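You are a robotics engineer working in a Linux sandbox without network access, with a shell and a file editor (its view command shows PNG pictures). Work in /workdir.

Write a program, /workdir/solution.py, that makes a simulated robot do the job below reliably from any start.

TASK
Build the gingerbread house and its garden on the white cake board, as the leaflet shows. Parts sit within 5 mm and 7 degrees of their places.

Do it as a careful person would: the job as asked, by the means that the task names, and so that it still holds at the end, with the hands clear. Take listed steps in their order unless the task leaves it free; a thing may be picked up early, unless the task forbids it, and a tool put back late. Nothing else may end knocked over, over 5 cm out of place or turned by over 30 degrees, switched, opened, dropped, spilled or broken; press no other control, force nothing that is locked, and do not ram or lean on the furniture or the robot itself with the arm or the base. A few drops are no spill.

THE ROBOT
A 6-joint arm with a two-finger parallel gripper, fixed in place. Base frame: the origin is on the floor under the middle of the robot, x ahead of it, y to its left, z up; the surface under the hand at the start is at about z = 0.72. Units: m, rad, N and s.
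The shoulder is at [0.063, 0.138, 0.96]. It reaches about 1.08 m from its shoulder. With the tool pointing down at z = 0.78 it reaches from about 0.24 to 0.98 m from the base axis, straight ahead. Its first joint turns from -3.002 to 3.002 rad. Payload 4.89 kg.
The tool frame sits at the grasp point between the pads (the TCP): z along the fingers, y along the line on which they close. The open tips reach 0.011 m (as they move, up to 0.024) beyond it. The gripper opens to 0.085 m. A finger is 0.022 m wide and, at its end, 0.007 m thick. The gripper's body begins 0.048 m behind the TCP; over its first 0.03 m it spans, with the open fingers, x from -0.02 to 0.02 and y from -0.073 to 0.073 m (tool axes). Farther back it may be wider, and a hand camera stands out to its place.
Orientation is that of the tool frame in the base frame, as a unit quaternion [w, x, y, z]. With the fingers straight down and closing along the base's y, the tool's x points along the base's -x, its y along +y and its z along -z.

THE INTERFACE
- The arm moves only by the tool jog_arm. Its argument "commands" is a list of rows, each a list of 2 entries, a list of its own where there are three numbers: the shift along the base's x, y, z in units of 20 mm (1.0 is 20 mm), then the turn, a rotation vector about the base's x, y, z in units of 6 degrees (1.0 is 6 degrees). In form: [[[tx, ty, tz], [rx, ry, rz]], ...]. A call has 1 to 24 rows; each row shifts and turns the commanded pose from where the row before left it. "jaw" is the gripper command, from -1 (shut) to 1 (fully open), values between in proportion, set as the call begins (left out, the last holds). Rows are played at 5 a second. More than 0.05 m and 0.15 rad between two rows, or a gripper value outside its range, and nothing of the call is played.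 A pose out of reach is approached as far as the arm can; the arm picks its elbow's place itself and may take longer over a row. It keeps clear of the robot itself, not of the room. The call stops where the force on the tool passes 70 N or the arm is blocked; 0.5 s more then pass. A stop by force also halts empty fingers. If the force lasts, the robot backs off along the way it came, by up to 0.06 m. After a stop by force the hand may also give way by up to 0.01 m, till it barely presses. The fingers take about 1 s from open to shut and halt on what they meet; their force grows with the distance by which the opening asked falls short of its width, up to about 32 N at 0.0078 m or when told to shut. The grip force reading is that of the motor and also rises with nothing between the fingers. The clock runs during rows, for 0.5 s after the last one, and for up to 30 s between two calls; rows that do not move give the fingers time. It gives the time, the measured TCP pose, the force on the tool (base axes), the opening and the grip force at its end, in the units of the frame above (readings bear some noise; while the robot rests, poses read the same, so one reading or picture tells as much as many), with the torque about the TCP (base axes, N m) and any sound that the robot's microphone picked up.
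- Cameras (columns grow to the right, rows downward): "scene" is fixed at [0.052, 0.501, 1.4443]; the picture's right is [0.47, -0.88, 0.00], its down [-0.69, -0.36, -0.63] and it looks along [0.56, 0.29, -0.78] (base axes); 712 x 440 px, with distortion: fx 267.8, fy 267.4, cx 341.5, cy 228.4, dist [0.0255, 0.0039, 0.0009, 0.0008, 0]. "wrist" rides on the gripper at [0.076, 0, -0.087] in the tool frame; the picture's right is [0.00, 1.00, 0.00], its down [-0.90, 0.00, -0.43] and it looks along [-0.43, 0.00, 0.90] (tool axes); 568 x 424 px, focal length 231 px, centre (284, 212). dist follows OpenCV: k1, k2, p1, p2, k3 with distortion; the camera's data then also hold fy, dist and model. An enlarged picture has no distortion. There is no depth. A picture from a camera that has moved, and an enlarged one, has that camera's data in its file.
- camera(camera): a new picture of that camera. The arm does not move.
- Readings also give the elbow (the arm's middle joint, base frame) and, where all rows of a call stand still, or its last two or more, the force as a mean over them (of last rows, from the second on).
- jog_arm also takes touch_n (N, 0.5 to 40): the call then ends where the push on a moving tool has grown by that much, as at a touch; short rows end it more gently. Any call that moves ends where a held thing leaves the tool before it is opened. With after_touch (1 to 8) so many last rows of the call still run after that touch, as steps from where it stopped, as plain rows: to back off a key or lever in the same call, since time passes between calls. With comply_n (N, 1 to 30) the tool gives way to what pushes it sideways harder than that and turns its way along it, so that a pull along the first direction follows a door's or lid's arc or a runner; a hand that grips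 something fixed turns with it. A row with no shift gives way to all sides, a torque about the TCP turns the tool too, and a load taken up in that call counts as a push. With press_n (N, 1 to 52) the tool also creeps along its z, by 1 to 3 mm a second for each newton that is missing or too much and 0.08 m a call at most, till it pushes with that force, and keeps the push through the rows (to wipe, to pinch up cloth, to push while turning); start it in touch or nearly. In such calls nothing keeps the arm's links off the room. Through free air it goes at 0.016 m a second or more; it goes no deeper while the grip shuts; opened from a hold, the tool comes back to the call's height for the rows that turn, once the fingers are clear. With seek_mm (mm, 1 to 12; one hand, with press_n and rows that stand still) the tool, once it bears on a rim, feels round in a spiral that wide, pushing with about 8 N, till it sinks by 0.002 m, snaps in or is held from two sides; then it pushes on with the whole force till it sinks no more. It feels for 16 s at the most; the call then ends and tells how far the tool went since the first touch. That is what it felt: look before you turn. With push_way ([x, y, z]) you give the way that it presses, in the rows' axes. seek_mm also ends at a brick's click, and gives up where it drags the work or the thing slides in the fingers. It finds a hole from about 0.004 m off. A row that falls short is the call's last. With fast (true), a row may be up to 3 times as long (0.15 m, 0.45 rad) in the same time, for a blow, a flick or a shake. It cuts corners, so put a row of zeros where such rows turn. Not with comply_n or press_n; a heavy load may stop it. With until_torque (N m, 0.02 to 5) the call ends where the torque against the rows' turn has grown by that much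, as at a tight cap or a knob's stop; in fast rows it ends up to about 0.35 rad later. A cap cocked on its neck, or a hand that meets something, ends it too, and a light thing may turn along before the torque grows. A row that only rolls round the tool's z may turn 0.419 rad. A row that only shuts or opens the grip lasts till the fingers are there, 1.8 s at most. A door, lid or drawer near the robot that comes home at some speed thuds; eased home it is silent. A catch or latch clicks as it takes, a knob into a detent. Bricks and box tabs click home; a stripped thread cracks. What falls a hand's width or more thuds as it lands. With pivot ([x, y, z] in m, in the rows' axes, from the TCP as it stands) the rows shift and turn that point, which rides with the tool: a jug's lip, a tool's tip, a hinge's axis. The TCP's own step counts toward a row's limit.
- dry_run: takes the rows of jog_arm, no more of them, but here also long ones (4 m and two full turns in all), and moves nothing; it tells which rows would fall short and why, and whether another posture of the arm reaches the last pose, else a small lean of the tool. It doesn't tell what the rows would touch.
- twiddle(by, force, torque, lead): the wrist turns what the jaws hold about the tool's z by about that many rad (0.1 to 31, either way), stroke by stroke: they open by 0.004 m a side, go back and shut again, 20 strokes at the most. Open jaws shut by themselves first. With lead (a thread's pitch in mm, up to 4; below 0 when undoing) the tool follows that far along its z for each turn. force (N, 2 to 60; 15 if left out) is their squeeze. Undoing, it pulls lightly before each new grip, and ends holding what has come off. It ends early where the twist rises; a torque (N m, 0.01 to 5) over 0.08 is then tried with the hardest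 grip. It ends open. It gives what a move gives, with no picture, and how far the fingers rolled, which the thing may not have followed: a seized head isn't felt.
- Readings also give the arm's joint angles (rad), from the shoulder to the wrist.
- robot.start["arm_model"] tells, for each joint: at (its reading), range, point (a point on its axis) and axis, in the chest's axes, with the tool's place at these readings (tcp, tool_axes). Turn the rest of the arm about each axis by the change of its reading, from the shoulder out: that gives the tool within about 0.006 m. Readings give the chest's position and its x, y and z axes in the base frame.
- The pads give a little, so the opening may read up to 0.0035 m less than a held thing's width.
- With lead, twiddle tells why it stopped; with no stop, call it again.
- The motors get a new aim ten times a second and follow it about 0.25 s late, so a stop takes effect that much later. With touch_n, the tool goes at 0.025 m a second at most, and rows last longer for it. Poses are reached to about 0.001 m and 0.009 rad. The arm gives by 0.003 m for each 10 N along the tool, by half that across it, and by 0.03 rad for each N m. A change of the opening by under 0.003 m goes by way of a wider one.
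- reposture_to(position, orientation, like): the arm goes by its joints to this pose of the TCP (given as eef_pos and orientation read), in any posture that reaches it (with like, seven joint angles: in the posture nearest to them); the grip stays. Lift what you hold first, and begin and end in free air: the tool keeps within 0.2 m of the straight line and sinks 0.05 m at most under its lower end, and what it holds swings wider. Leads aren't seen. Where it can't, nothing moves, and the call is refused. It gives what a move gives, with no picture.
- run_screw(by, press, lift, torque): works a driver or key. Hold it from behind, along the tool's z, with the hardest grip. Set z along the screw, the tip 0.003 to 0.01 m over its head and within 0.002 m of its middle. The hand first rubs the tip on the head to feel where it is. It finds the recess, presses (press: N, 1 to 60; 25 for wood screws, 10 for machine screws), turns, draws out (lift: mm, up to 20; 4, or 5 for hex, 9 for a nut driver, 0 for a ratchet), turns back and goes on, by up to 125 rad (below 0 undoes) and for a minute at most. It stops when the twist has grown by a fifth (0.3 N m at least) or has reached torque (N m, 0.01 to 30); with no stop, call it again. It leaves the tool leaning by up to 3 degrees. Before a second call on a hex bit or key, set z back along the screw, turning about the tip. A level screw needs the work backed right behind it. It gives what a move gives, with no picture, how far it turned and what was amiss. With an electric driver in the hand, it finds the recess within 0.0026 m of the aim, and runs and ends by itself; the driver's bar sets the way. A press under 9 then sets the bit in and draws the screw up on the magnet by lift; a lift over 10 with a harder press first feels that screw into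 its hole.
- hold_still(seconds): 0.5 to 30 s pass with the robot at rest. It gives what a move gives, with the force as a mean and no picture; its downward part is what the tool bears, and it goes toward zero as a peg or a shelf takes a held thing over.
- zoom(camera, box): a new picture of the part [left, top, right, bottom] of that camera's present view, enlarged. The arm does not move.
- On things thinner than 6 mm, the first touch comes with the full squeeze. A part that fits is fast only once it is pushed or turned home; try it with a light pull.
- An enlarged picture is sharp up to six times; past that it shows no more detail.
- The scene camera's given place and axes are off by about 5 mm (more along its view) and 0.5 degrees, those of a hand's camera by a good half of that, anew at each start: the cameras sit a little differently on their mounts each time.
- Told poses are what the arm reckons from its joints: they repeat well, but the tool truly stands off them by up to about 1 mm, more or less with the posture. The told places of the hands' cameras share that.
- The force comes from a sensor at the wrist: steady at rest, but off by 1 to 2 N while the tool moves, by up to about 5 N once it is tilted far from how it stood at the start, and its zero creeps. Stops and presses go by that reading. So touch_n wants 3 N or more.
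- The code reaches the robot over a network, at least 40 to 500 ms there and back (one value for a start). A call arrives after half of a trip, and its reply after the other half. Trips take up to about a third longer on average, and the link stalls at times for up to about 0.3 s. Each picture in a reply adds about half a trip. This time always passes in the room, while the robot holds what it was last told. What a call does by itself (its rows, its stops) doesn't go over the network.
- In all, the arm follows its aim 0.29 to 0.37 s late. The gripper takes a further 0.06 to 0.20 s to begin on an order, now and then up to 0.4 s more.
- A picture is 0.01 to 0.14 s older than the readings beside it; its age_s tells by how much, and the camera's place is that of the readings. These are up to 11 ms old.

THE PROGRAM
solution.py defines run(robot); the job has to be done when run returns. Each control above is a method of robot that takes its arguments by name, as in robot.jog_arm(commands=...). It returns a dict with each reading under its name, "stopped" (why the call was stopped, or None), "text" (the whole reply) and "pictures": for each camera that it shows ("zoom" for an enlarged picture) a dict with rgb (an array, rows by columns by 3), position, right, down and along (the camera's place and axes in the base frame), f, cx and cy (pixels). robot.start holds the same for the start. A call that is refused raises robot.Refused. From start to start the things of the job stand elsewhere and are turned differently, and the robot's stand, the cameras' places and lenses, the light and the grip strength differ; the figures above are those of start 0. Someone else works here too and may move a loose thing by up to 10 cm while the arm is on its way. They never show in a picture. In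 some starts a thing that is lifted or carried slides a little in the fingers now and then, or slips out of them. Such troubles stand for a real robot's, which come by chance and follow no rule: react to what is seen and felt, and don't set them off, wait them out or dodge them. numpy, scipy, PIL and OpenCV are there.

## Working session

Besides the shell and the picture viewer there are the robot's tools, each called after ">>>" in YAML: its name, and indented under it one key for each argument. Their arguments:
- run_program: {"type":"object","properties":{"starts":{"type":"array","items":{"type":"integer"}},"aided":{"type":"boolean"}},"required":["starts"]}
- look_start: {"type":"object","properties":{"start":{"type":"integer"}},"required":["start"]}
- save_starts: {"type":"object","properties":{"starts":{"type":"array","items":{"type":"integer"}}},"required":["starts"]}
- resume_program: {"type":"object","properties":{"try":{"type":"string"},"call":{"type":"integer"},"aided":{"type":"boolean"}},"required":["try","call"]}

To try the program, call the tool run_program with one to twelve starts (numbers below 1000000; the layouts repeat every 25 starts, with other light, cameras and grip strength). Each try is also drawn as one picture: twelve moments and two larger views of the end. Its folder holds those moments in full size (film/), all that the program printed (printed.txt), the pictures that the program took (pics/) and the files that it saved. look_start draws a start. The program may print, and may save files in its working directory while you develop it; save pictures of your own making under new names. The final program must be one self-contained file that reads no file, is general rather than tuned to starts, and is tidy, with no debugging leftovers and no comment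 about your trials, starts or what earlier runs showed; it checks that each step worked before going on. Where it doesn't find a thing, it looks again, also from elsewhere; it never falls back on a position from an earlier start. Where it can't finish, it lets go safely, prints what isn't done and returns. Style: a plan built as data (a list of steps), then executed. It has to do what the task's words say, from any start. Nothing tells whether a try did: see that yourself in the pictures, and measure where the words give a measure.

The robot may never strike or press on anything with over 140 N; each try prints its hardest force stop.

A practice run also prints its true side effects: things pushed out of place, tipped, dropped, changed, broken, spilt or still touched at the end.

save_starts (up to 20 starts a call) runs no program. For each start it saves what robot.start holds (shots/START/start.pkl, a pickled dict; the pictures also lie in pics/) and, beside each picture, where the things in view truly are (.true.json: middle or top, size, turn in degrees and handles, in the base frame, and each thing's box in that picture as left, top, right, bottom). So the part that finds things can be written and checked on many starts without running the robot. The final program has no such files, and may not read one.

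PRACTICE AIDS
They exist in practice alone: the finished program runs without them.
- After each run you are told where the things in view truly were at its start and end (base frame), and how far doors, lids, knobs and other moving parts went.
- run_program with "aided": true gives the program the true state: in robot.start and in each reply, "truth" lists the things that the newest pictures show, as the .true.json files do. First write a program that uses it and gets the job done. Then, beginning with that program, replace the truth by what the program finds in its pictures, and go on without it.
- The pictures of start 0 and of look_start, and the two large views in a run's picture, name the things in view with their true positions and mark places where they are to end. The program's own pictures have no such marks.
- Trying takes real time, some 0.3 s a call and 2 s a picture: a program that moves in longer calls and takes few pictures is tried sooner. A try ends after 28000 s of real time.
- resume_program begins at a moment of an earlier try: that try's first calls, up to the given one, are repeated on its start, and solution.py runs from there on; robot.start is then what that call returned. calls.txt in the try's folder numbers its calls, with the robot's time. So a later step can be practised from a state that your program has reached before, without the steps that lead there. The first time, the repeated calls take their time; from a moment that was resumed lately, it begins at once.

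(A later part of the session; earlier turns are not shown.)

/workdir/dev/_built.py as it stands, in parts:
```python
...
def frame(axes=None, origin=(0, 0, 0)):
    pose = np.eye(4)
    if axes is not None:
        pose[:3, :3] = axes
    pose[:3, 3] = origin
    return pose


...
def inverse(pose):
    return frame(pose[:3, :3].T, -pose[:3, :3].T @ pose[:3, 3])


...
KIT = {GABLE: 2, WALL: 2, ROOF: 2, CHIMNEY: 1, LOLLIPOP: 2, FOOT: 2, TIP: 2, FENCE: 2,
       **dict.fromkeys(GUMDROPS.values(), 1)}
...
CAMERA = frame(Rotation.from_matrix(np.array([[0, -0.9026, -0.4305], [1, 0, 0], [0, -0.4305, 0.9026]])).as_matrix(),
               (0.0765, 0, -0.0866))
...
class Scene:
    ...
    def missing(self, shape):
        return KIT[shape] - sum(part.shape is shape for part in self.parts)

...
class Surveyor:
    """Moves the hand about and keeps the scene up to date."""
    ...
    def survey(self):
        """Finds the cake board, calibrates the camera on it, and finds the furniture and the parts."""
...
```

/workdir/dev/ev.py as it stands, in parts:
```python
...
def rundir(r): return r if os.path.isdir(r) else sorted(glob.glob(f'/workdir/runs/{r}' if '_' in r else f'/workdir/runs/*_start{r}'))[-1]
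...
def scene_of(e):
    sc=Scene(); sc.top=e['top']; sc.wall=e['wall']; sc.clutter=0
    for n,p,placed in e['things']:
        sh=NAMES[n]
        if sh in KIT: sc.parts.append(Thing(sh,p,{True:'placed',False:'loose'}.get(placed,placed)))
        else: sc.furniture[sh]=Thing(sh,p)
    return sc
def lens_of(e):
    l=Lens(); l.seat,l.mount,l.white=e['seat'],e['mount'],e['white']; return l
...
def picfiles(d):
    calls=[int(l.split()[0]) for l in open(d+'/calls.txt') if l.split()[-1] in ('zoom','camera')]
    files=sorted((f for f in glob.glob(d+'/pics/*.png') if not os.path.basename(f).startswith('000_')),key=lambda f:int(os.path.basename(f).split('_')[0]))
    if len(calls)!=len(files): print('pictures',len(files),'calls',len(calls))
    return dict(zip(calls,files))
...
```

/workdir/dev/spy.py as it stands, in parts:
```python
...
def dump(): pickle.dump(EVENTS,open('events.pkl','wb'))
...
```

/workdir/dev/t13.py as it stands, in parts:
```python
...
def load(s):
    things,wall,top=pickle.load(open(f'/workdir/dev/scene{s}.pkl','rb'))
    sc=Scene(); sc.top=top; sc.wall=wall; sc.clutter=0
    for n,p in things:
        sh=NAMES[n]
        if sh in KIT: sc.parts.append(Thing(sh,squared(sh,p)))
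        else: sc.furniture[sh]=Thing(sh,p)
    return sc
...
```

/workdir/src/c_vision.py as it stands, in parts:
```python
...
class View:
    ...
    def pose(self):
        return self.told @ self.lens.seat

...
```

```bash
cd /workdir && cat src/f_find.py; cat dev/ev.py
```

```text
# ---------------------------------------------------------------- searching pictures for things

class Field:
    """How strongly pictures show a colour at the points over a level patch of the table."""

    def __init__(self, views, colour, patch, half, step, hidden=None, ground=None):
        self.step, self.layers, self.slices = step, {}, {}
        self.unknown = {"pale": 0.5, "white": 0.5, "dark": 0.1}.get(colour, 0.2)
        self.size = tuple(int(2 * length / step) + 1 for length in half)
        self.corner = patch @ shift(-half[0], -half[1], 0)
        self.images = {}
        for view in views:
            scale = view.scale(view.on_plane(view.size / 2, patch[2, 3]))
            weight = 1 - (hidden[view] if hidden else view.hand).astype(np.float32)
            image = np.dstack([view.shows(colour, scale) * weight, weight]) * np.float32(scale * MM)
            self.images[view] = cv2.GaussianBlur(image, (0, 0), max(0.4 * step * scale, 0.3))
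        cells = np.stack(np.meshgrid(*map(np.arange, self.size), [0]), -1)[:, :, 0]
        self.places = carry(self.corner, cells * step)
        self.floors = np.round(ground(self.places) / step).astype(int) if ground else np.zeros(cells.shape[:2], int)

    def slice(self, height):
        if height not in self.slices:
            total = np.zeros(self.size[::-1] + (2,), np.float32)
            for view, image in self.images.items():
                local = inverse(view.pose) @ self.corner
                lens = np.array([[view.f, 0, view.centre[0] - 0.5], [0, view.f, view.centre[1] - 0.5], [0, 0, 1]])
                plane = np.c_[local[:3, :2] * self.step, local[:3, 3] + local[:3, 2] * height * self.step]
                total += cv2.warpPerspective(image, lens @ plane, self.size,
                                             flags=cv2.INTER_LINEAR | cv2.WARP_INVERSE_MAP)
            self.slices[height] = (total[..., 0] + 0.05 * self.unknown) / (total[..., 1] + 0.05)
        return self.slices[height]

    def layer(self, height):
        """The values so many steps above the ground."""
        if height not in self.layers:
            self.layers[height] = sum(self.slice(height + floor) * (self.floors == floor)
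                                      for floor in np.unique(self.floors)).astype(np.float32)
        return self.layers[height]

    def scan(self, inside, outside, yaws, count=1, allowed=True, apart=0.012):
        """The best level poses for a pattern of points that should show the colour and points that should not."""
        points = np.vstack([inside, outside])
        weights = np.r_[np.full(len(inside), 1 / len(inside)), np.full(len(outside), -1 / len(outside))]
        pad = int(np.linalg.norm(points[:, :2], axis=1).max() / self.step) + 2
        heights = np.round(points[:, 2] / self.step).astype(int)
        layers = {k: np.pad(self.layer(k), pad, constant_values=self.unknown) for k in set(heights)}
        wide, deep = self.size
        best, best_yaw = np.full((deep, wide), -1, np.float32), np.zeros((deep, wide), np.float32)
        for yaw in yaws:
            cells = np.round(carry(turn(0, 0, yaw), points)[:, :2] / self.step).astype(int) + pad
            total = np.zeros((deep, wide), np.float32)
            for (i, j), k, weight in zip(cells, heights, weights):
                cv2.scaleAdd(layers[k][j:j + deep, i:i + wide], weight, total, total)
            best_yaw[total > best] = yaw
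            best = np.maximum(best, total)
        best = np.where(allowed, best, -1).astype(np.float32)
        rows, columns = np.nonzero(best == cv2.dilate(best, np.ones((2 * int(apart / self.step) + 1,) * 2, np.uint8)))
        peaks = [(rows[k], columns[k]) for k in np.argsort(-best[rows, columns])[:count]]
        spots = [self.corner @ shift(*self.step * np.array([i, j, self.floors[j, i]])) for j, i in peaks]
        return [(best[peak], spot @ turn(0, 0, best_yaw[peak])) for peak, spot in zip(peaks, spots)]


def along(outline, gap, z=0.0):
    """Points all round an outline (mm), in metres."""
    sides = zip(outline, np.roll(outline, -1, 0))
    points = np.vstack([np.linspace(a, b, int(np.linalg.norm(b - a) / gap) + 1, endpoint=False) for a, b in sides])
    return np.c_[points, np.full(len(points), z)] * MM


def patch_at(point, z):
    return shift(point[0], point[1], z)


def find_board(views, near, span, yaws, hidden=None):
    """The cake board by the pattern of its slots, within span of a point of its top; or None."""
    field = Field(views, "dark", patch_at(near, near[2]), (span + 0.17, span + 0.17), 3 * MM, hidden)
    slots = np.vstack([along(inset(slot, 3.3), 12) for slot in SLOTS])
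    plain = np.vstack([along(inset(slot, -6), 16) for slot in SLOTS] + [along(inset(BOARD_EDGE, 8), 30)])
    plain = plain[cKDTree(slots).query(plain)[0] > 8 * MM]
    allowed = np.linalg.norm(field.places - near, axis=2) < span
    fits = [fit_board(pose, views, slack_of(5, (1, 1, 3)), (3, 3, 1.5, 0.7), hidden)
            for score, pose in field.scan(scattered(slots, 50), scattered(plain, 70), yaws, 3, allowed) if score > 0.15]
    return max((found for found in fits if found.good(0.55, 40)), key=lambda found: found.count, default=None)


def white_of(board, views):
    spots = carry(board, along(inset(BOARD_EDGE, 9), 10))
    tints = [tint_of(view.read(cv2.blur(view.rgb, (5, 5)), view.project(spots)[None])[0][
                         view.at(view.hand, view.project(spots)) == 0]) for view in views]
    return np.median(np.vstack(tints), axis=0)


def calibrate(lens, sightings):
    """Sets the camera's seat so that all sightings (view -> the board's pose) agree; returns the board's pose."""
    marks = [m for view, pose in sightings.items() for m in board_marks(view, pose, 2.5, view.hand)]
    first, units = next(iter(sightings.values())), slack_of(3, 0.3)

    def misfits(steps):
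        lens.seat = nudged(np.eye(4), steps[:6] * units)
        board = nudged(first, steps[6:] * units)
        return np.concatenate([0.15 * m.weights * m.errors(board) for m in marks] + [0.3 * steps[:6], steps[9:11]])

    steps = least_squares(misfits, np.zeros(12)).x
    steps = least_squares(misfits, steps, loss="soft_l1", f_scale=0.1).x
    misfits(steps)
    return nudged(first, steps[6:] * units)


def find_tray(shape, scene, views, hidden):
    """A parts board by its outline, and its way round by the dark grooves between its rails; or None."""
    patch = patch_at(scene.board[:3, 3], scene.top + TRAY_THICK)
    grooves = down_the_middle(GROOVES[shape], 12) + RAIL_HIGH / 2 * UP
    ridges = np.vstack([grooves + (0, side, 0) for side in (-8 * MM, 8 * MM)]) + RAIL_HIGH / 2 * UP
    rims = [along(inset(TRAY_EDGE, by), 20) for by in (7, -8)]
    roofs = {view: (view.shows("brown", view.scale(patch[:3, 3])) > 0.5) * (shape is MAT) for view in views}
    bare = {view: hidden[view] | cv2.dilate(roofs[view].astype(np.uint8), np.ones((5, 5))) for view in views}
    best, most = None, 0.0
    for colour in ("mat",) if shape is MAT else ("white", "pale"):
        field = Field(views, colour, patch, (0.7, 0.7), 6 * MM, hidden)
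        free = (np.linalg.norm(field.places - patch[:3, 3], axis=2) < 0.5) & (scene.ground(field.places) == 0)
        for _, rough in field.scan(*rims, np.arange(0, np.pi, 3 * DEG), 4, free, 0.05):
            dark = Field(views, "dark", rough, (0.23, 0.23), 2 * MM, bare)
            away = np.linalg.norm(dark.places - rough[:3, 3], axis=2)
            for span, quarter in product((0.012, 0.09), range(4)):
                score, pose = dark.scan(grooves, ridges, (90 * quarter + np.array([-2, 0, 2])) * DEG, 1, away < span)[0]
                found = fit_shape(shape, pose, views, slack_of((10, 10, 0.3), (0.1, 0.1, 3)), (14, 8, 4, 2), hidden)
                if found.good(0.35, 60) and (score + 0.05) * found.share ** 2 > most:
                    best, most = Thing(shape, found.pose), (score + 0.05) * found.share ** 2
    return best


def landmarks(first, second):
    """The points in space at which two views show the same mark."""
    sift, found = cv2.SIFT_create(contrastThreshold=0.02), []
    for view in (first, second):
        grey = np.clip(view.rgb.mean(2) * 110 / np.median(view.rgb[view.hand == 0]), 0, 255).astype(np.uint8)
        found.append(sift.detectAndCompute(grey, 1 - view.hand))
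    pairs = cv2.BFMatcher(crossCheck=True).match(found[0][1], found[1][1])
    pixels = np.array([(found[0][0][pair.queryIdx].pt, found[1][0][pair.trainIdx].pt) for pair in pairs]) + 0.25
    a, b = first.rays(pixels[:, 0]), second.rays(pixels[:, 1])
    between, normal = second.pose[:3, 3] - first.pose[:3, 3], np.cross(a, b)
    depth = (np.cross(between, b) * normal).sum(1) / (normal ** 2).sum(1)
    return (first.pose[:3, 3] + depth[:, None] * a)[(abs(unit(normal) @ between) < 3 * MM) & (depth > 0)]


def find_leaflet(scene, views):
    """The leaflet by its print: the only marks that lie in a leaning plane behind the cake board."""
    patch = patch_at(scene.board[:3, 3], scene.top) @ turn(0, 0, heading(scene.board[:3, 3] - AXIS) - np.pi / 2)
    points = carry(inverse(patch), np.vstack([landmarks(*pair) for pair in combinations(views, 2)]))
    points = points[(abs(points - (0, 0.35, 0.15)) < (0.5, 0.3, 0.13)).all(1)]
    best, on_it = None, points[:0]
    for yaw in np.arange(-45, 45) * DEG:
        plane = turn(0, 0, yaw) @ turn(-LEAFLET_LEAN, 0, 0)
        depths = points @ plane[:3, 1]
        for near in abs(depths[:, None] - depths[::4]).T < 5 * MM:
            if near.sum() > len(on_it):
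                best, on_it = plane, points[near]
    if len(on_it) < 25:
        return None
    local = carry(inverse(best), on_it)
    depth = local[:, 1].mean() + 2 * MM
    across = np.sort(local[:, 0])
    counts = np.searchsorted(across, across + 0.41) - np.arange(len(across))
    middle = (across[counts.argmax()] + across[counts.argmax() + counts.max() - 1]) / 2
    return Thing(LEAFLET, patch @ best @ shift(middle, depth, depth * np.tan(LEAFLET_LEAN)))


def find_wall(scene, views, hidden):
    """Where the table top ends beyond the pink board, as a pose whose x points into the wall."""
    mat = scene.furniture[MAT].pose
    outward = heading(mat[:3, 3] - scene.board[:3, 3])
    yaw = min((heading(mat[:3, 0]) + k * np.pi / 2 for k in range(4)), key=lambda angle: abs(wrapped(angle - outward)))
    patch = patch_at(mat[:3, 3], scene.top) @ turn(0, 0, yaw)
    field = Field(views, "pale", patch @ shift(0.4, 0, 0), (0.3, 0.3), 4 * MM, hidden)
    beyond = np.array([(x, y, 0) for x in (0.005, 0.012, 0.02) for y in np.linspace(-0.16, 0.16, 17)])
    ahead = carry(inverse(patch), field.places)
    allowed = (ahead[..., 0] > 0.15) & (abs(ahead[..., 1]) < 0.005)
    score, pose = field.scan(beyond, beyond * (-1, 1, 1), np.arange(-6, 7) * DEG, 1, allowed)[0]
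    return pose if score > 0.04 else None


@lru_cache(maxsize=None)
def pattern(shape, rest):
    """The colour that a resting shape shows from above, points on that part of it, and points in the air round it."""
    pose = resting(shape, RESTS[shape][rest][0])
    solid = int(shape is CHIMNEY and rest == 0)
    cloud = carry(pose, shape.clouds[solid])
    body = cloud.mean(0) + 0.85 * (cloud - cloud.mean(0))
    planes = ConvexHull(carry(pose, shape.solids[solid].points)).equations
    ticks = [np.arange(low - 0.016, high + 0.017, 3 * MM) for low, high in zip(body.min(0), body.max(0))]
    box = np.stack(np.meshgrid(*ticks), -1).reshape(-1, 3)
    outside = (box @ planes[:, :3].T + planes[:, 3]).max(1)
    abreast = (box[:, 2] > max(cloud[:, 2].min(), 0)) & (box[:, 2] < body[:, 2].max() + (1 if solid else 8) * MM)
    count = 20 if shape.radius < 0.015 or shape is LOLLIPOP else 40
    air = box[abreast & (abs(outside - 6 * MM) < 2 * MM)]
    return shape.solids[solid].colour, scattered(body, count), scattered(air, count)


def with_stick(pose, views, hidden):
    """A lollipop's pose with its ball fitted, and turned to where the pictures show its stick."""
    def marker(view, trial, reach):
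        return outline_marks(view, LOLLIPOP.solids[:1], trial, reach, hidden[view])

    about = frame(origin=carry(pose, LOLLIPOP.body))
    ball = carry(fit(pose, views, marker, slack_of(5, 0.01), np.array([5, 2.5, 1]) * MM, about).pose, LOLLIPOP.body)
    ways = np.array([np.cos(rise) * level(bearing) + np.sin(rise) * UP for rise in np.arange(-32, 21, 4) * DEG
                     for bearing in np.arange(0, 360, 3) * DEG])
    points = ball + ways[:, None] * np.linspace(16, 58, 15)[:, None] * MM
    total, seen = 0, 0
    for view in views:
        width, pixels = view.scale(ball) * MM, view.project(points)
        logs = np.log(cv2.GaussianBlur(view.rgb, (0, 0), max(width, 0.5)) + 5)
        aside = unit(pixels[:, -1:] - pixels[:, :1])[..., ::-1] * [-1, 1] * 5.5 * width
        ridge = np.minimum(*[(view.read(logs, pixels) - view.read(logs, pixels + k * aside))[..., 1:].mean(-1)
                             for k in (-1, 1)])
        off_ball = np.linalg.norm(pixels - view.project(ball), axis=-1) > 14 * width
        shown = (view.at(hidden[view], pixels) == 0) & off_ball
        total, seen = total + (np.clip(ridge, -0.1, 0.3) * shown).sum(1), seen + shown.sum(1)
    return frame(origin=ball) @ swing(UP, -ways[(total / (seen + 10)).argmax()]) @ shift(*-LOLLIPOP.body)


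def floor_under(scene, thing):
    """The height below which a standing part is hidden by the rails or the slot that it stands in."""
    ground = scene.ground(thing.middle)
    if ground > TRAY_THICK:
        return scene.top + ground + (MM if thing.upright else -0.01)
    return scene.top + ground + RAIL_HIGH + 3 * MM if thing.standing else -np.inf


def fill_of(shape, pose, views, hidden, floor):
    """How much of a shape's body shows in its colour at a pose, from 0 to 1."""
    body = carry(pose, shape.body + 0.8 * (shape.flesh - shape.body))
    fills = [np.zeros(0)]
    for view in views:
        pixels = view.project(body[body[:, 2] > floor])
        pixels = pixels[view.at(view.silhouette(shape.solids[1:], pose, hidden[view] & COVERED), pixels) == 0]
        if len(pixels):
            colours = view.read(cv2.blur(view.rgb, (3, 3)), pixels[None])[0]
            fills.append(softly(view.lens.kinship(colours, shape.colour) + 0.05, 0.04))
    fills = np.concatenate(fills)
    return min(fills.sum() / (len(fills) + 2) / (0.7 if shape.flat or shape is ROOF else 0.85), 1)


def refit(scene, thing, views, slack, reaches, hidden=None, guesses=()):
    """The best fit of a thing's outline to pictures, begun at its pose and at the guesses.

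    The slack of an upright thing goes by its own axes.
    """
    shape, floor, favour = thing.shape, floor_under(scene, thing), 0.1 * (thing.standing or thing.state == "placed")
    hidden = hidden or {view: scene.hidden(view, thing) for view in views}
    about = frame(thing.pose[:3, :3] if thing.upright else None, thing.middle)
    starts = [(thing.pose, reaches[-2:])] * bool(len(guesses)) + [(pose, reaches) for pose in (thing.pose, *guesses)]
    fits = [fit_shape(shape, pose, views, slack, each, hidden, floor, about) for pose, each in starts]
    for found in fits:
        found.fill = fill_of(shape, found.pose, views, hidden, floor)
    bonuses = [favour * (pose is thing.pose) for pose, _ in starts]
    return max(zip(fits, bonuses), key=lambda pair: pair[0].merit + 0.01 * pair[0].fill + pair[1])[0]


def end_for_end(thing):
    """The pose in which a chimney or a gumdrop would fill the same room the other way round."""
    if thing.shape is CHIMNEY or thing.shape in GUMDROPS.values():
        return [pivoted(thing.pose, thing.shape.middle, turn(0, np.pi, 0))]
    return []


def other_poses(thing):
    """Poses that a thing may have come to, and to which a fit from its own would not find the way."""
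    pose, half = thing.pose, thing.shape.half_base
    if thing.standing and thing.state == "placed":
        return ([pivoted(pose, (end * half, 0, 0), turn(0, end * rise * MM / (2 * half), 0))
                 for end in (-1, 1) for rise in (7, 14)] + [moved(pose, rise * MM * UP) for rise in (7, 14, 26)])
    if thing.standing:
        return [pose @ turn(lean * DEG, 0, 0) for lean in (-9, 9)]
    if thing.shape is LOLLIPOP and thing.state == "placed":
        return [pivoted(pose, HOLE_DEEP / 2 * MM * UP, turn(*4.5 * DEG * level(way * DEG)))
                for way in range(0, 360, 60)]
    if thing.shape in (ROOF, CHIMNEY) and thing.state == "placed":      # along the ridge
        return [pose @ shift(0, along * MM, 0) for along in (-15, -10, -5, 5, 10, 15)]
    if thing.shape in GUMDROPS.values():
        under = patch_at(thing.middle, thing.corners[:, 2].min())
        return [under] + [under @ turn(0, 0, yaw * DEG) @ resting(thing.shape, ON_SIDE) for yaw in range(0, 360, 45)]
    return end_for_end(thing)


# How a biscuit may have moved: along the pads, out of the fingers, and round between them.
SLIDES = np.meshgrid(np.arange(-3, 3.1, 0.3) * MM, np.arange(-6, 19, 0.3) * MM, np.arange(-12, 12.1, 0.3) * DEG)
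SLIDES = np.stack(SLIDES, -1).reshape(-1, 3).astype(np.float32)


def corners_in_sight(outline, eye):
    """Which corners of a biscuit's outline (x, z) an eye in its plane can see."""
    contour, shares = (outline / MM).astype(np.float32), np.linspace(0.02, 0.7, 60)[:, None]
    return np.array([all(cv2.pointPolygonTest(contour, tuple(point / MM), False) < 0
                         for point in corner + shares * (eye - corner)) for corner in outline])


def edge_steps(view, colour, pixels, scale, covered):
    """For every half row of a strip through those pixels: how surely the colour begins there, how surely it ends,
    how surely there is a crease, and how much of another colour the strip has had up to there."""
    rows, pixels = np.arange(0, view.size[1], 0.5), pixels[pixels[:, 1].argsort()]
    columns = np.interp(rows, pixels[:, 1], pixels[:, 0]) + np.linspace(-1, 1, 9)[:, None] * MM * scale
    strip = np.stack(np.broadcast_arrays(columns, rows), -1)
    profile = view.read(view.rgb, strip).mean(0)
    smooth = gaussian_filter1d(profile, 1.6, axis=0)
    slope, light = np.linalg.norm(gaussian_filter1d(profile, 1.6, axis=0, order=1), axis=1), smooth.mean(1)
    steps = slope / (maximum_filter1d(slope, 7) + 1e-9) * np.clip((slope - 0.5) / (light + 25) / 0.012, 0, 1)
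    leeway, border = 2 * int(MM * scale) + 1, abs(rows - rows.mean()) > rows.mean() - 4
    unseen = maximum_filter1d(view.at(covered, strip[4]), 3 * leeway) > 0
    usual = np.percentile(light[(rows > pixels[0, 1]) & (rows < pixels[-1, 1]) | border], 65)
    kin = np.maximum(softly(view.lens.kinship(smooth, colour) + 0.02, 0.04), np.clip(2 - 4 * light / usual, 0, 1))
    begins, ends = (steps * (0.3 + 0.7 * np.roll(kin, -inward)) * (1 - 0.6 * np.roll(kin, inward))
                    for inward in (5, -5))
    foreign = (kin < 0.4) & (light > 1.15 * usual) & ~unseen
    return [np.select([border, unseen], [0.25, 0.6], maximum_filter1d(each, width))
            for each, width in ((begins, 1), (ends, leeway), (steps, leeway))] + [np.cumsum(foreign)]


def slide_of(thing, view, about, hidden, bumped):
    """How a biscuit has slid and turned between the pads, by where its corners show along its edge."""
    outline = thing.shape.solids[0].points.reshape(4, -1, 3)[1] * (1, 0, 1)
    seen = corners_in_sight(outline[:, ::2], carry(inverse(thing.pose), view.pose[:3, 3])[::2])
    pixels, scale = view.project(carry(thing.pose, outline[seen])), view.scale(thing.middle)
    begins, ends, crease, foreign = edge_steps(view, thing.shape.colour, pixels, scale, hidden & ~view.hand)
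    x, y, z = carry(inverse(about) @ thing.pose, outline).T.astype(np.float32)[..., None]
    cos, sin = np.cos(SLIDES[:, 2]), np.sin(SLIDES[:, 2])
    x, z = x * cos + z * sin + SLIDES[:, 0], z * cos - x * sin + SLIDES[:, 1]
    down, depth = (a * x + b * y + c * z + d for a, b, c, d in (inverse(view.pose) @ about)[1:3].astype(np.float32))
    rows = np.clip(2 * (view.centre[1] + view.f * down / depth) + 0.5, 4, len(ends) - 5).astype(int)
    top, bottom, between = rows.min(0), rows.max(0), rows[seen][pixels[:, 1].argsort()[1:-1]]
    score = begins[top] + ends[bottom] + 0.7 * crease[between].sum(0) / max(len(between), 1) ** 0.7
    score -= 0.3 * np.log1p(foreign[bottom - 4] - foreign[top + 4])
    score -= 0.1 * np.log1p((SLIDES / (0.8 * MM, 2 * MM, (2 if bumped else 0.5) * DEG)) ** 2).sum(1)
    still = (abs(SLIDES) < (1.6 * MM, 0.4 * MM, 0.4 * DEG)).all(1)
    along, out, angle = SLIDES[score.argmax()] * (score.max() > score[still].max() + (0.3 if bumped else 0.55))
    return shift(along, 0, out) @ turn(0, angle, 0)


def stick_ends(view, pose):
    """How surely a picture has a lollipop's stick up to its end and not beyond, from -1 to 1."""
    side = 2.5 * MM * unit(np.cross(UP, carry(inverse(pose), view.pose[:3, 3])))
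    points = np.array([z * MM * UP + k * side for z in range(-8, 9) if z for k in (-1, 1)])
    pixels = view.project(carry(pose, points))
    marks = find_edges(view, points, pixels, unit(view.project(carry(pose, points * (2, 2, 1))) - pixels), 2, any_step)
    return 2 * np.mean(np.sign(points[:, 2]) * (marks.weights > 0) * (abs(marks.errors(pose)) < 1.2))


def fit_held(scene, thing, pinch, view, doubt):
    """A fit of the thing in the fingers; the doubt is "fresh" after the grasp, "bumped" after a touch, or "slight"."""
    shape, hidden, play = thing.shape, {view: scene.hidden(view, thing)}, pinch.play
    about = frame(view.tool[:3, :3], carry(thing.pose, pinch.spots.mean(0)))

    def fitted(shifts, turns, reaches, change=np.eye(4)):
        start = about @ change @ inverse(about) @ thing.pose
        return fit_shape(shape, start, [view], slack_of(shifts, turns), reaches, hidden, about=about)

    if shape.flat and not pinch.edgewise:
        slide = slide_of(thing, view, about, hidden[view], doubt == "bumped")
        slack = ((2, 1, 0.4), (0.15, 0.15, 1)) if doubt == "fresh" else ((0.7, 0.4, 0.3), (0.1, 0.1, 0.4))
        slid, stayed = (fitted(*slack, (2, 1, 0.4), change) for change in (slide, np.eye(4)))
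        return stayed if stayed.count > 1.25 * slid.count else slid
    if doubt == "slight":
        found = fitted((0.7, 0.4, 0.3), (play / 2, 1, play / 2), (2, 1, 0.4))
        if found.good(0.7, 8):
            return found
    if shape is LOLLIPOP:
        aside = unit(np.cross([0, 1, 0], about[:3, :3].T @ thing.pose[:3, 2]))
        fits = [fitted((1, 0.6, 1), play, (4, 2, 1, 0.5), turn(0, pitch * DEG, 0) @ turn(*aside * yaw * DEG))
                for pitch in (0, -9, 9, -18, 18, -30, 30) for yaw in (0, -4, 4, -8, 8, -13, 13)]
        return max(fits, key=lambda found: (2 * found.count - found.sought + 25 * stick_ends(view, found.pose)
                                            + 3 * (found is fits[0])))
    stayed = [fitted((2, 0.6, 2), (play, 4, play), reaches) for reaches in ((2, 1, 0.4), (4, 2, 1, 0.4))]
    sagged = [fitted((0.3, 0.6, 2), (play, 4, play), (3, 1.5, 0.4), shift(*-sag * MM * about[2, :3]))
              for sag in range(3, 18, 2)]
    stayed, sagged = (max(fits, key=lambda found: found.count + 2 * (found is fits[0])) for fits in (stayed, sagged))
    return sagged if sagged.count > stayed.count + 1 + 0.12 * stayed.sought and sagged.share > stayed.share else stayed


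def candidates(scene, shape, views, patch, half, step, count):
    """Things of a shape that the pictures may show over a patch, each with its merit."""
    hidden = {view: scene.hidden(view) for view in views}
    fields = {colour: Field(views, colour, patch, half, step, hidden, scene.ground)
              for colour in {pattern(shape, rest)[0] for rest in range(len(RESTS[shape]))}}
    for rest, (tipped, period) in enumerate(RESTS[shape]):
        colour, inside, outside = pattern(shape, rest)
        field, apart = fields[colour], max(0.012, 0.4 * shape.radius)
        stride = (7.5 if shape.radius > 0.03 else 15) * DEG
        yaws = np.arange(0, period, stride) if period and shape is not LOLLIPOP else [0]
        peaks = field.scan(inside, outside, yaws, count, apart=apart)
        for tray in (tray for tray in GROOVES if tray in scene.furniture and shape.flat and rest == 0):
            local = inverse(patch) @ scene.furniture[tray].pose
            grooves = cKDTree(carry(patch @ local, down_the_middle(GROOVES[tray], 3))[:, :2])
            allowed = grooves.query(field.places[..., :2])[0] < 5 * MM
            peaks += field.scan(inside, outside, [heading(local[:3, 0])], count, allowed, apart)
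        for score, place in peaks:
            thing = Thing(shape, place @ resting(shape, tipped))
            near = [view for view in views if view.holds(thing.middle)]
            if score > 0.1 and near:
                if shape is LOLLIPOP:
                    thing.pose = with_stick(thing.pose, near, hidden)
                slack = slack_of((5, 5, 3), (1, 1, 12) if thing.standing else (3, 3, 12))
                found = refit(scene, thing, near, slack, (5, 4, 2, 1, 0.6), hidden, end_for_end(thing) * bool(rest))
                yield found.merit * (1 if len(near) > 1 else 0.75), Thing(shape, found.pose)


def search(scene, views, patch, half, step, least):
    """Adds to the scene those of its missing parts that the pictures surely show over a patch.

    Returns the points at which they may show others, the likeliest first.
    """
    finds, known = [], None
    for sure in (0.75, least, least):
        if known == scene.parts:
            break
        known = list(scene.parts) if sure == least else None
        finds = sorted((find for shape in KIT if scene.missing(shape)
                        for find in candidates(scene, shape, views, patch, half, step, 2 * scene.missing(shape) + 2)),
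                       key=lambda find: -find[0] - 2 * find[1].shape.radius)
        for merit, thing in finds:
            if merit > sure and scene.admits(thing):
                scene.add(thing)
    return [thing.middle for merit, thing in finds if merit > 0.3 and scene.admits(thing)]
"""ev.py RUN call [call...] : overlays of the fits at those calls"""
from lib import *
import pickle,sys,glob
from PIL import Image
NAMES={s.name:s for s in list(KIT)+[BOARD,RACK,MAT,LEAFLET]}
def rundir(r): return r if os.path.isdir(r) else sorted(glob.glob(f'/workdir/runs/{r}' if '_' in r else f'/workdir/runs/*_start{r}'))[-1]
def events(r): return pickle.load(open(rundir(r)+'/events.pkl','rb'))
def scene_of(e):
    sc=Scene(); sc.top=e['top']; sc.wall=e['wall']; sc.clutter=0
    for n,p,placed in e['things']:
        sh=NAMES[n]
        if sh in KIT: sc.parts.append(Thing(sh,p,{True:'placed',False:'loose'}.get(placed,placed)))
        else: sc.furniture[sh]=Thing(sh,p)
    return sc
def lens_of(e):
    l=Lens(); l.seat,l.mount,l.white=e['seat'],e['mount'],e['white']; return l
@lru_cache(None)
def picfiles(d):
    calls=[int(l.split()[0]) for l in open(d+'/calls.txt') if l.split()[-1] in ('zoom','camera')]
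    files=sorted((f for f in glob.glob(d+'/pics/*.png') if not os.path.basename(f).startswith('000_')),key=lambda f:int(os.path.basename(f).split('_')[0]))
    if len(calls)!=len(files): print('pictures',len(files),'calls',len(calls))
    return dict(zip(calls,files))
def view_of(r,call,lens,opening=0.085):
    p=picfiles(rundir(r))[call]; d=json.load(open(p[:-4]+'.json'))
    d['rgb']=np.array(Image.open(p).convert('RGB')); v=View(d,lens,opening); v.call=call; return v
def nearest(E,call): 
    return min(E,key=lambda e:abs(e['calls']-call))
def outline(im,v,shape,pose,col,z=1):
    eye=carry(inverse(pose),v.pose[:3,3])
    for s in shape.solids:
        a,b=s.rim(eye)
        for p,q in zip(v.project(carry(pose,a)),v.project(carry(pose,b))):
            cv2.line(im,tuple(np.clip(p*z*8,-3e4,3e4).astype(int)),tuple(np.clip(q*z*8,-3e4,3e4).astype(int)),col,1,cv2.LINE_AA,3)
def bright(v): return float(np.clip(150/np.percentile(v.rgb.mean(2),75),1,3))
def picture(r,call,E=None,z=1):
    E=E or events(r); es=[e for e in E if any(c==call for c,_ in e.get('views',[]))]
    e=es[0] if es else nearest(E,call); op=dict(e.get('views',[])).get(call,0.085)
    v=view_of(r,call,lens_of(e),op); sc=scene_of(e); marks=[]; pose=np.eye(4)
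    if es and 'name' in e:
        sh=NAMES[e['name']]; pose=e['fitted']; th=next((t for t in sc.parts if np.allclose(t.pose,e['prior'])),None)
        marks=outline_marks(v,sh.solids,pose,2.5,sc.hidden(v,th) if th else v.hand,floor_under(sc,th) if th else -np.inf)
    im=overlay(v,marks,pose,gain=bright(v),z=z)
    if es and 'name' in e and len(sum([list(m.weights) for m in marks],[]))<25: outline(im,v,sh,pose,(255,0,255),z)
    cv2.putText(im,str(call),(4,16),0,0.55,(0,0,0),3); cv2.putText(im,str(call),(4,16),0,0.55,(255,255,255),1)
    return im
if __name__=='__main__':
    r=sys.argv[1]; E=events(r); ims=[picture(r,int(c),E) for c in sys.argv[2:]]
    vis.mosaic(ims,'/workdir/pics/m.png',2 if len(ims) in (2,4) else 3,True,scale=1 if len(ims)<=4 else 0.8)
```

```bash
cd /workdir && cat src/g_look.py
```

```text
# ---------------------------------------------------------------- looking round

def disc(middle, radius):
    return middle + np.c_[circle(radius, corners=8), np.zeros(8)]


class Surveyor:
    """Moves the hand about and keeps the scene up to date."""

    def __init__(self, robot):
        self.arm, self.scene = Arm(robot), Scene()
        self.fixed_camera, self.sweeps_left = robot.start["pictures"]["scene"], 4

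    def travel(self, pose, load=None):
        obstacles, way = Obstacles(self.scene), (self.arm.aim, pose, self.arm.opening, load)
        route = obstacles.route(*way) or obstacles.route(*way, 2 * MM)
        if route is None:
            raise Trouble("no free way")
        if self.arm.follow(route):
            raise Trouble(self.arm.stopped)
        self.arm.trim()

    def look(self, point, radius=None, distance=0.4, bearing=None, dip=60 * DEG, thing=None):
        """A view of a point, enlarged to hold that radius: as nearly from the asked side as room and sight allow."""
        bearing = heading(point - AXIS) if bearing is None else bearing
        obstacles, others, options = Obstacles(self.scene), Obstacles(self.scene, thing), []
        asides = (0, 20, -20, 45, -45, 75, -75, 110, -110)
        for aside, steeper, farther in product(asides, (0, -12, 12, 24), (1, 1.2, 1.5)):
            pose = looking(point, distance * farther, bearing + aside * DEG, dip + steeper * DEG)
            cost = abs(aside) / 45 + abs(steeper) / 15 + (farther - 1) * 4
            if thing and joints_for(pose) is not None:
                cost += 6 * others.masked(thing, carry(pose, CAMERA[:3, 3]))
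                cost += 3 * thing.standing * (1 - abs(level(bearing + aside * DEG) @ thing.pose[:3, 1]))
            options.append((cost, pose))
        for _, pose in sorted(options, key=lambda option: option[0]):
            if (min(obstacles.room(pose, opening, floor=0.05) for opening in (FULL_OPENING, self.arm.opening)) > 0.02
                    and obstacles.route(self.arm.aim, pose, self.arm.opening)):
                self.travel(pose)
                if self.arm.opening < FULL_OPENING - 5 * MM:
                    self.arm.grip(FULL_OPENING)
                if radius is None:
                    return self.arm.picture()
                return self.arm.picture(np.vstack([disc(point, radius), thing.corners if thing else point]))
        raise Trouble("no place to look from")

    def looks(self, *requests):
        """The views for those of the requests (arguments of look) that can be had."""
        views = []
        for request in requests:
            with suppress(Trouble):
                views.append(self.look(*request))
        return views

    def first_sight_of_board(self):
        """Wide views, beginning where the fixed camera points, until one shows the cake board."""
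        eye, along = np.array(self.fixed_camera["position"]), np.array(self.fixed_camera["along"])
        facing = heading(self.arm.pose[:3, 3] - AXIS)
        watched = eye + along * (TABLE_TOP - eye[2]) / along[2]
        facing += np.clip(wrapped(heading(watched - AXIS) - facing), -30 * DEG, 30 * DEG)
        for aside, reach in ((0, 0.6), (20, 0.6), (-20, 0.6), (0, 0.75), (45, 0.6), (-35, 0.6), (75, 0.6)):
            point = AXIS + reach * level(facing + aside * DEG) + (TABLE_TOP + BOARD_THICK) * UP
            views = self.looks((point, None, 0.55, None, 65 * DEG))
            found = views and find_board(views, point, 0.5, np.arange(0, 360, 4) * DEG)
            if found:
                return found.pose
        raise Trouble("the cake board is not in sight")

    def survey(self):
        """Finds the cake board, calibrates the camera on it, and finds the furniture and the parts."""
        scene, lens = self.scene, self.arm.lens
        scene.move_board(self.first_sight_of_board())
        middle = scene.board[:3, 3]
        ahead = heading(middle - AXIS)
        behind = frame(origin=middle) @ turn(0, 0, ahead - np.pi / 2)
        wide = self.looks(*[(carry(behind, (x, 0.16, 0)), None, 0.61, ahead, 52 * DEG) for x in (-0.2, 0, 0.2)])
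        scene.move_board(fit_board(scene.board, wide, slack_of(5, (0.1, 0.1, 3)), (3, 1.5, 1)).pose)
        self.furnish(wide)
        scene.clutter = TRAY_THICK + GABLE.high + 0.01
        close = self.looks(*[(middle, 0.14, 0.28, ahead + aside * DEG, dip * DEG)
                             for aside, dip in ((60, 50), (30, 80), (0, 48), (-30, 80), (-60, 50))])
        sightings = {view: self.sight_board(view, {view: scene.hidden(view)}) for view in close + wide}
        sightings = {view: found.pose for view, found in sightings.items() if found}
        if len(sightings) < 4:
            raise Trouble("the cake board does not show well enough")
        board = calibrate(lens, sightings)
        scene.move_board(frame(origin=board[:3, 3]) @ turn(0, 0, heading(board[:3, 0])))
        scene.top = board[2, 3] - BOARD_THICK
        self.furnish(wide)
        for x, bearing in ((-0.25, 10), (0.25, -10), (0, 0)):
            if len(scene.furniture) < 4 or scene.wall is None:
                wide += self.looks((carry(behind, (x, 0.05, 0)), 0.33, 0.52, ahead + bearing * DEG, 65 * DEG))
                self.furnish(wide)
        self.find_parts()
        scene.clutter = 0.0

    def follow_board(self, view, hidden, slack, reaches, span):
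        """A fit of the cake board near where it was; as the slots' floors can mislead it, from several guesses."""
        board = self.scene.board
        board = patch_at(board[:3, 3], self.scene.top + BOARD_THICK) @ turn(0, 0, heading(board[:3, 0]))
        first = fit_board(board, [view], slack, reaches, hidden, True)
        starts = [board @ shift(x * span, y * span, 0) @ turn(0, 0, yaw * span / 0.12)
                  for x, y, yaw in product((0, -1, 1), repeat=3) if span and first.share < 0.85 and (x or y or yaw)]
        fits = [first] + [fit_board(start, [view], slack, reaches[-3:], hidden, True) for start in starts]
        return max(fits, key=lambda found: 1.12 * found.count + 3 if found is first else found.count)

    def sight_board(self, view, hidden):
        """The cake board in one view, even if it has been moved; or None."""
        found = self.follow_board(view, hidden, slack_of(4, (0.3, 0.3, 1.5)), (5, 3, 1.5, 0.7), 6 * MM)
        if found.good(0.55, 25):
            return found
        return find_board([view], self.scene.board[:3, 3], 0.13, np.arange(0, 360, 3) * DEG, hidden)

    def furnish(self, views):
        """Finds the leaflet, the two parts boards and the wall in wide views."""
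        scene = self.scene
        self.arm.lens.white = white_of(scene.board, views)
        scene.furniture = {BOARD: scene.furniture[BOARD]}
        hidden = {view: view.silhouette(BOARD.solids, scene.board, view.hand.copy()) for view in views}
        for shape in (LEAFLET, MAT, RACK):
            thing = find_leaflet(scene, views) if shape is LEAFLET else find_tray(shape, scene, views, hidden)
            if thing:
                scene.furniture[shape] = thing
                for view in views:
                    view.silhouette(shape.solids, thing.pose, hidden[view])
        scene.wall = find_wall(scene, views, hidden) if MAT in scene.furniture else None

    def find_parts(self):
        scene, table = self.scene, self.scene.table
        ahead = heading(table[:3, 1])
        stations = [(-0.3, 0.0, 25, 52), (-0.3, 0.0, -12, 50), (0.0, -0.06, 0, 68), (0.25, -0.04, -10, 62),
                    (0.42, -0.04, -35, 62), (0.44, 0.2, -20, 56), (0.2, 0.2, 5, 60)]
        views = self.looks(*[(carry(table, (x, y, 0.02)), 0.2, 0.43, ahead + aside * DEG, dip * DEG)
                             for x, y, aside, dip in stations])
        self.hunt(search(scene, views, table @ shift(0.05, 0.07, 0), (0.6, 0.36), 3 * MM, 0.6), KIT)

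    def hunt(self, leads, shapes):
        """Looks closely at the leads, and then all over the table, till no part of those shapes is missing."""
        scene, tried = self.scene, []
        table = carry(scene.table, [(x, y, 0) for y in (-0.12, 0.06, 0.24) for x in np.linspace(0.48, -0.42, 6)])
        queue = [(point, 0.08) for point in leads[:6]] + [(point, 0.14) for point in table if self.sweeps_left > 0]
        while queue and any(scene.missing(shape) for shape in shapes):
            point, radius = queue.pop(0)
            self.sweeps_left -= (radius > 0.1) / len(table)
            if radius < 0.1 and any(np.linalg.norm(point - other) < 0.03 for other in tried):
                continue
            tried += [point] * (radius < 0.1)
            queue = [(lead, 0.08) for lead in self.search_round(point, radius)[:2] if len(tried) < 14] + queue

    def search_round(self, point, radius):
        """Looks at a spot from two sides for missing parts; returns the doubtful finds."""
        point, ahead = np.r_[point[:2], self.scene.top + 0.02], heading(point - AXIS)
        views = self.looks(*[(point, radius, 0.16 + 1.2 * radius, ahead + aside * DEG, 55 * DEG)
                             for aside in (30, -30)])
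        return search(self.scene, views, patch_at(point, self.scene.top), (radius + 0.08,) * 2, 2.5 * MM, 0.52)

    def lose(self, thing):
        """Forgets where a part was and searches for it, first nearby."""
        self.scene.parts.remove(thing)
        self.hunt(self.search_round(thing.middle, 0.11 + thing.shape.radius / 2), [thing.shape])

    def sight(self, thing, slack, least):
        """Looks at a part from one side, if need be from two more; returns the best fit and its view.

        Round or fallen things and the chimney are fitted to two views at once, as one leaves in doubt how they lie.
        """
        ahead, views, sightings = heading(thing.middle - AXIS), [], []
        doubtful = thing.shape is CHIMNEY or thing.state == "loose" and (thing.shape.round or not thing.upright)
        at_once = 2 if doubtful else 1
        for aside, dip in ((0, 50), (55, 62), (-55, 62)):
            views.append(self.look(thing.middle, thing.shape.radius + 0.035, 0.19 + thing.shape.radius / 2,
                                   ahead + aside * DEG, dip * DEG, thing))
            if len(views) >= at_once:
                found = refit(self.scene, thing, views[-at_once:], slack, (5, 3, 1.5, 0.6), guesses=other_poses(thing))
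                sightings.append((found, views[-1]))
                if found.merit > least or found.sought > 20 and found.fill < 0.3:
                    break
        return max(sightings, key=lambda sighting: sighting[0].merit + 0.1 * sighting[0].fill)
```

```bash
cd /workdir/dev && cat lib.py | head -40; cat ../runs/037_start735/pics/$(ls ../runs/037_start735/pics | grep json | sed -n 5p); ls ../runs/037_start735/pics | head -8
cat > resurvey.py <<'E'
"""the scene and lens after the survey of a run without a log, from its recorded pictures (cached)"""
from ev import *
class Fake:
    def __init__(s,r):
        s.d=rundir(r); s.pf=picfiles(s.d); s.queue=sorted(s.pf); s.open=0.085
        sc=json.load(open(s.d+'/pics/000_scene.json')); w=json.load(open(s.d+'/pics/000_wrist.json'))
        s.start=s.reply(w); s.start['pictures']={'scene':sc}
    def reply(s,d):
        axes=np.column_stack([d[n] for n in ('right','down','along')]); T=frame(Rotation.from_matrix(axes).as_matrix(),d['position'])@inverse(CAMERA)
        x,y,z,w=Rotation.from_matrix(T[:3,:3]).as_quat()
        return dict(orientation=[w,x,y,z],eef_pos=T[:3,3],opening=0.085,finger_force=0,contact_force=[0,0,0],stopped=None,text='')
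    def jog_arm(s,**k): return s.reply(json.load(open(s.pf[s.queue[0]][:-4]+'.json')))
    def pic(s):
        s.last=s.queue.pop(0); p=s.pf[s.last]; d=json.load(open(p[:-4]+'.json')); d['rgb']=np.array(Image.open(p).convert('RGB')); return d
    def camera(s,**k): return {'pictures':{'wrist':s.pic()}}
    def zoom(s,**k): return {'pictures':{'zoom':s.pic()}}
def resurvey(r,fresh=False):
    p=f'/tmp/sv_{r}.pkl'
    if fresh or not os.path.exists(p):
        f=Fake(r); b=Surveyor(f); b.survey(); sc=b.scene
        pickle.dump(dict(things=[(t.shape.name,t.pose.copy(),t.state) for t in list(sc.furniture.values())+sc.parts],wall=sc.wall,top=sc.top,seat=b.arm.lens.seat,mount=b.arm.lens.mount,white=b.arm.lens.white,calls=f.last),open(p,'wb'))
    e=pickle.load(open(p,'rb')); return lens_of(e),scene_of(e),e['calls']
if __name__=='__main__':
    for r in sys.argv[1:]:
        l,sc,c=resurvey(r,True); print(r,'survey ends at',c,'missing',[s.name for s in KIT if sc.missing(s)],'white',l.white.round(2))
        for t in sc.parts: print('   ',t.shape.name,(t.middle*1e3).round(1),np.degrees(Rotation.from_matrix(t.pose[:3,:3]).as_euler('xyz')).round(1))
E
export PYTHONPATH=.:$PYTHONPATH; time python3 resurvey.py 037_start735
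```

```text
import glob,sys,os
sys.path.insert(0,'/workdir/dev')
_src=''.join(open(p).read() for p in sorted(glob.glob('/workdir/src/*.py')))
if not os.path.exists('/workdir/dev/_built.py') or open('/workdir/dev/_built.py').read()!=_src:
    open('/tmp/_b%d.py'%os.getpid(),'w').write(_src); import shutil; shutil.copy('/tmp/_b%d.py'%os.getpid(),'/workdir/dev/_b%d.tmp'%os.getpid()); os.replace('/workdir/dev/_b%d.tmp'%os.getpid(),'/workdir/dev/_built.py')
from _built import *
import vis,json,time
def overlay(view,marks_or_none,pose,solids=None,gain=1.4,z=2):
    im=cv2.resize(np.clip(view.rgb[:,:,::-1]*gain,0,255).astype(np.uint8),None,fx=z,fy=z,interpolation=cv2.INTER_LINEAR)
    for c in cv2.findContours(view.hand,cv2.RETR_LIST,cv2.CHAIN_APPROX_NONE)[0]: cv2.polylines(im,[c*z],True,(255,128,0),1)
    for m in marks_or_none:
        u=view.project(carry(pose,m.points)); e=m.errors(pose)
        for p,w,ee in zip(u,m.weights,e):
            cv2.circle(im,(int(p[0]*z),int(p[1]*z)),1,(0,255,0) if w>0 and abs(ee)<1.2 else (0,255,255) if w>0 else (0,0,255),-1)
    return im
def show(T): return (T[:3,3]*1e3).round(2).tolist(), np.degrees(Rotation.from_matrix(T[:3,:3]).as_euler('xyz')).round(2).tolist()
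{"position": [0.2969, 0.2126, 1.2158], "right": [-0.6735, 0.7391, 0.0032], "down": [0.585, 0.5305, 0.6135], "along": [0.4518, 0.4151, -0.7897], "f": 231.1, "cx": 284.0, "cy": 212.0, "age_s": 0.031}000_scene.json
000_scene.png
000_wrist.json
000_wrist.png
002_wrist.json
002_wrist.png
005_wrist.json
005_wrist.png
037_start735 survey ends at 32 missing [] white [ 0.1  -0.11]
    wall [248.2 504.4 759. ] [ -0.    0.  131.7]
    fence [196.5 464.4 750.8] [ -0.    0.  131.8]
    gable [289.5 684.8 780. ] [  0.1  -0.1 -48.4]
    purple gumdrop [948.9 254.5 729.6] [  0.1  -0.  -44.9]
    fence [123.2 546.2 750.6] [  0.   -0.  -48.1]
    tree tip [729.9 246.3 765.9] [ -0.   -0.  -45.4]
    roof [738.1 112.5 731.5] [ 0.2  0.4 80.7]
    lollipop [880.5 225.  729.8] [-85.2  20.9 -20.3]
    gable [233.5 634.1 780.7] [  0.1  -0.1 -48.1]
    chimney [808.2  34.4 738.7] [ 0.4  0.7 73.3]
    yellow gumdrop [354.4 253.1 729.7] [  0.    0.  -45.2]
    tree tip [672.1 304.1 765.5] [ -0.   -0.  -45.3]
    lollipop [549.7  91.8 739.9] [-34.8  69.5 -21.8]
    orange gumdrop [542.8  33.4 729.5] [ -0.   -0.2 -44.8]
    tree foot [326.7 529.5 761.5] [ -0.1  -0.  -49.9]
    red gumdrop [734.7 284.4 738.3] [  0.2  -0.1 -46.1]
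    roof [715.4 -57.2 723.8] [-0.1  0.  44.4]
    tree foot [382.4 579.4 761.4] [-0.000e+00  1.000e-01  1.292e+02]
    wall [166.2 589.2 758.5] [  0.1   0.  -48.2]
real	0m17.317s
user	0m18.879s
sys	0m0.280s
```

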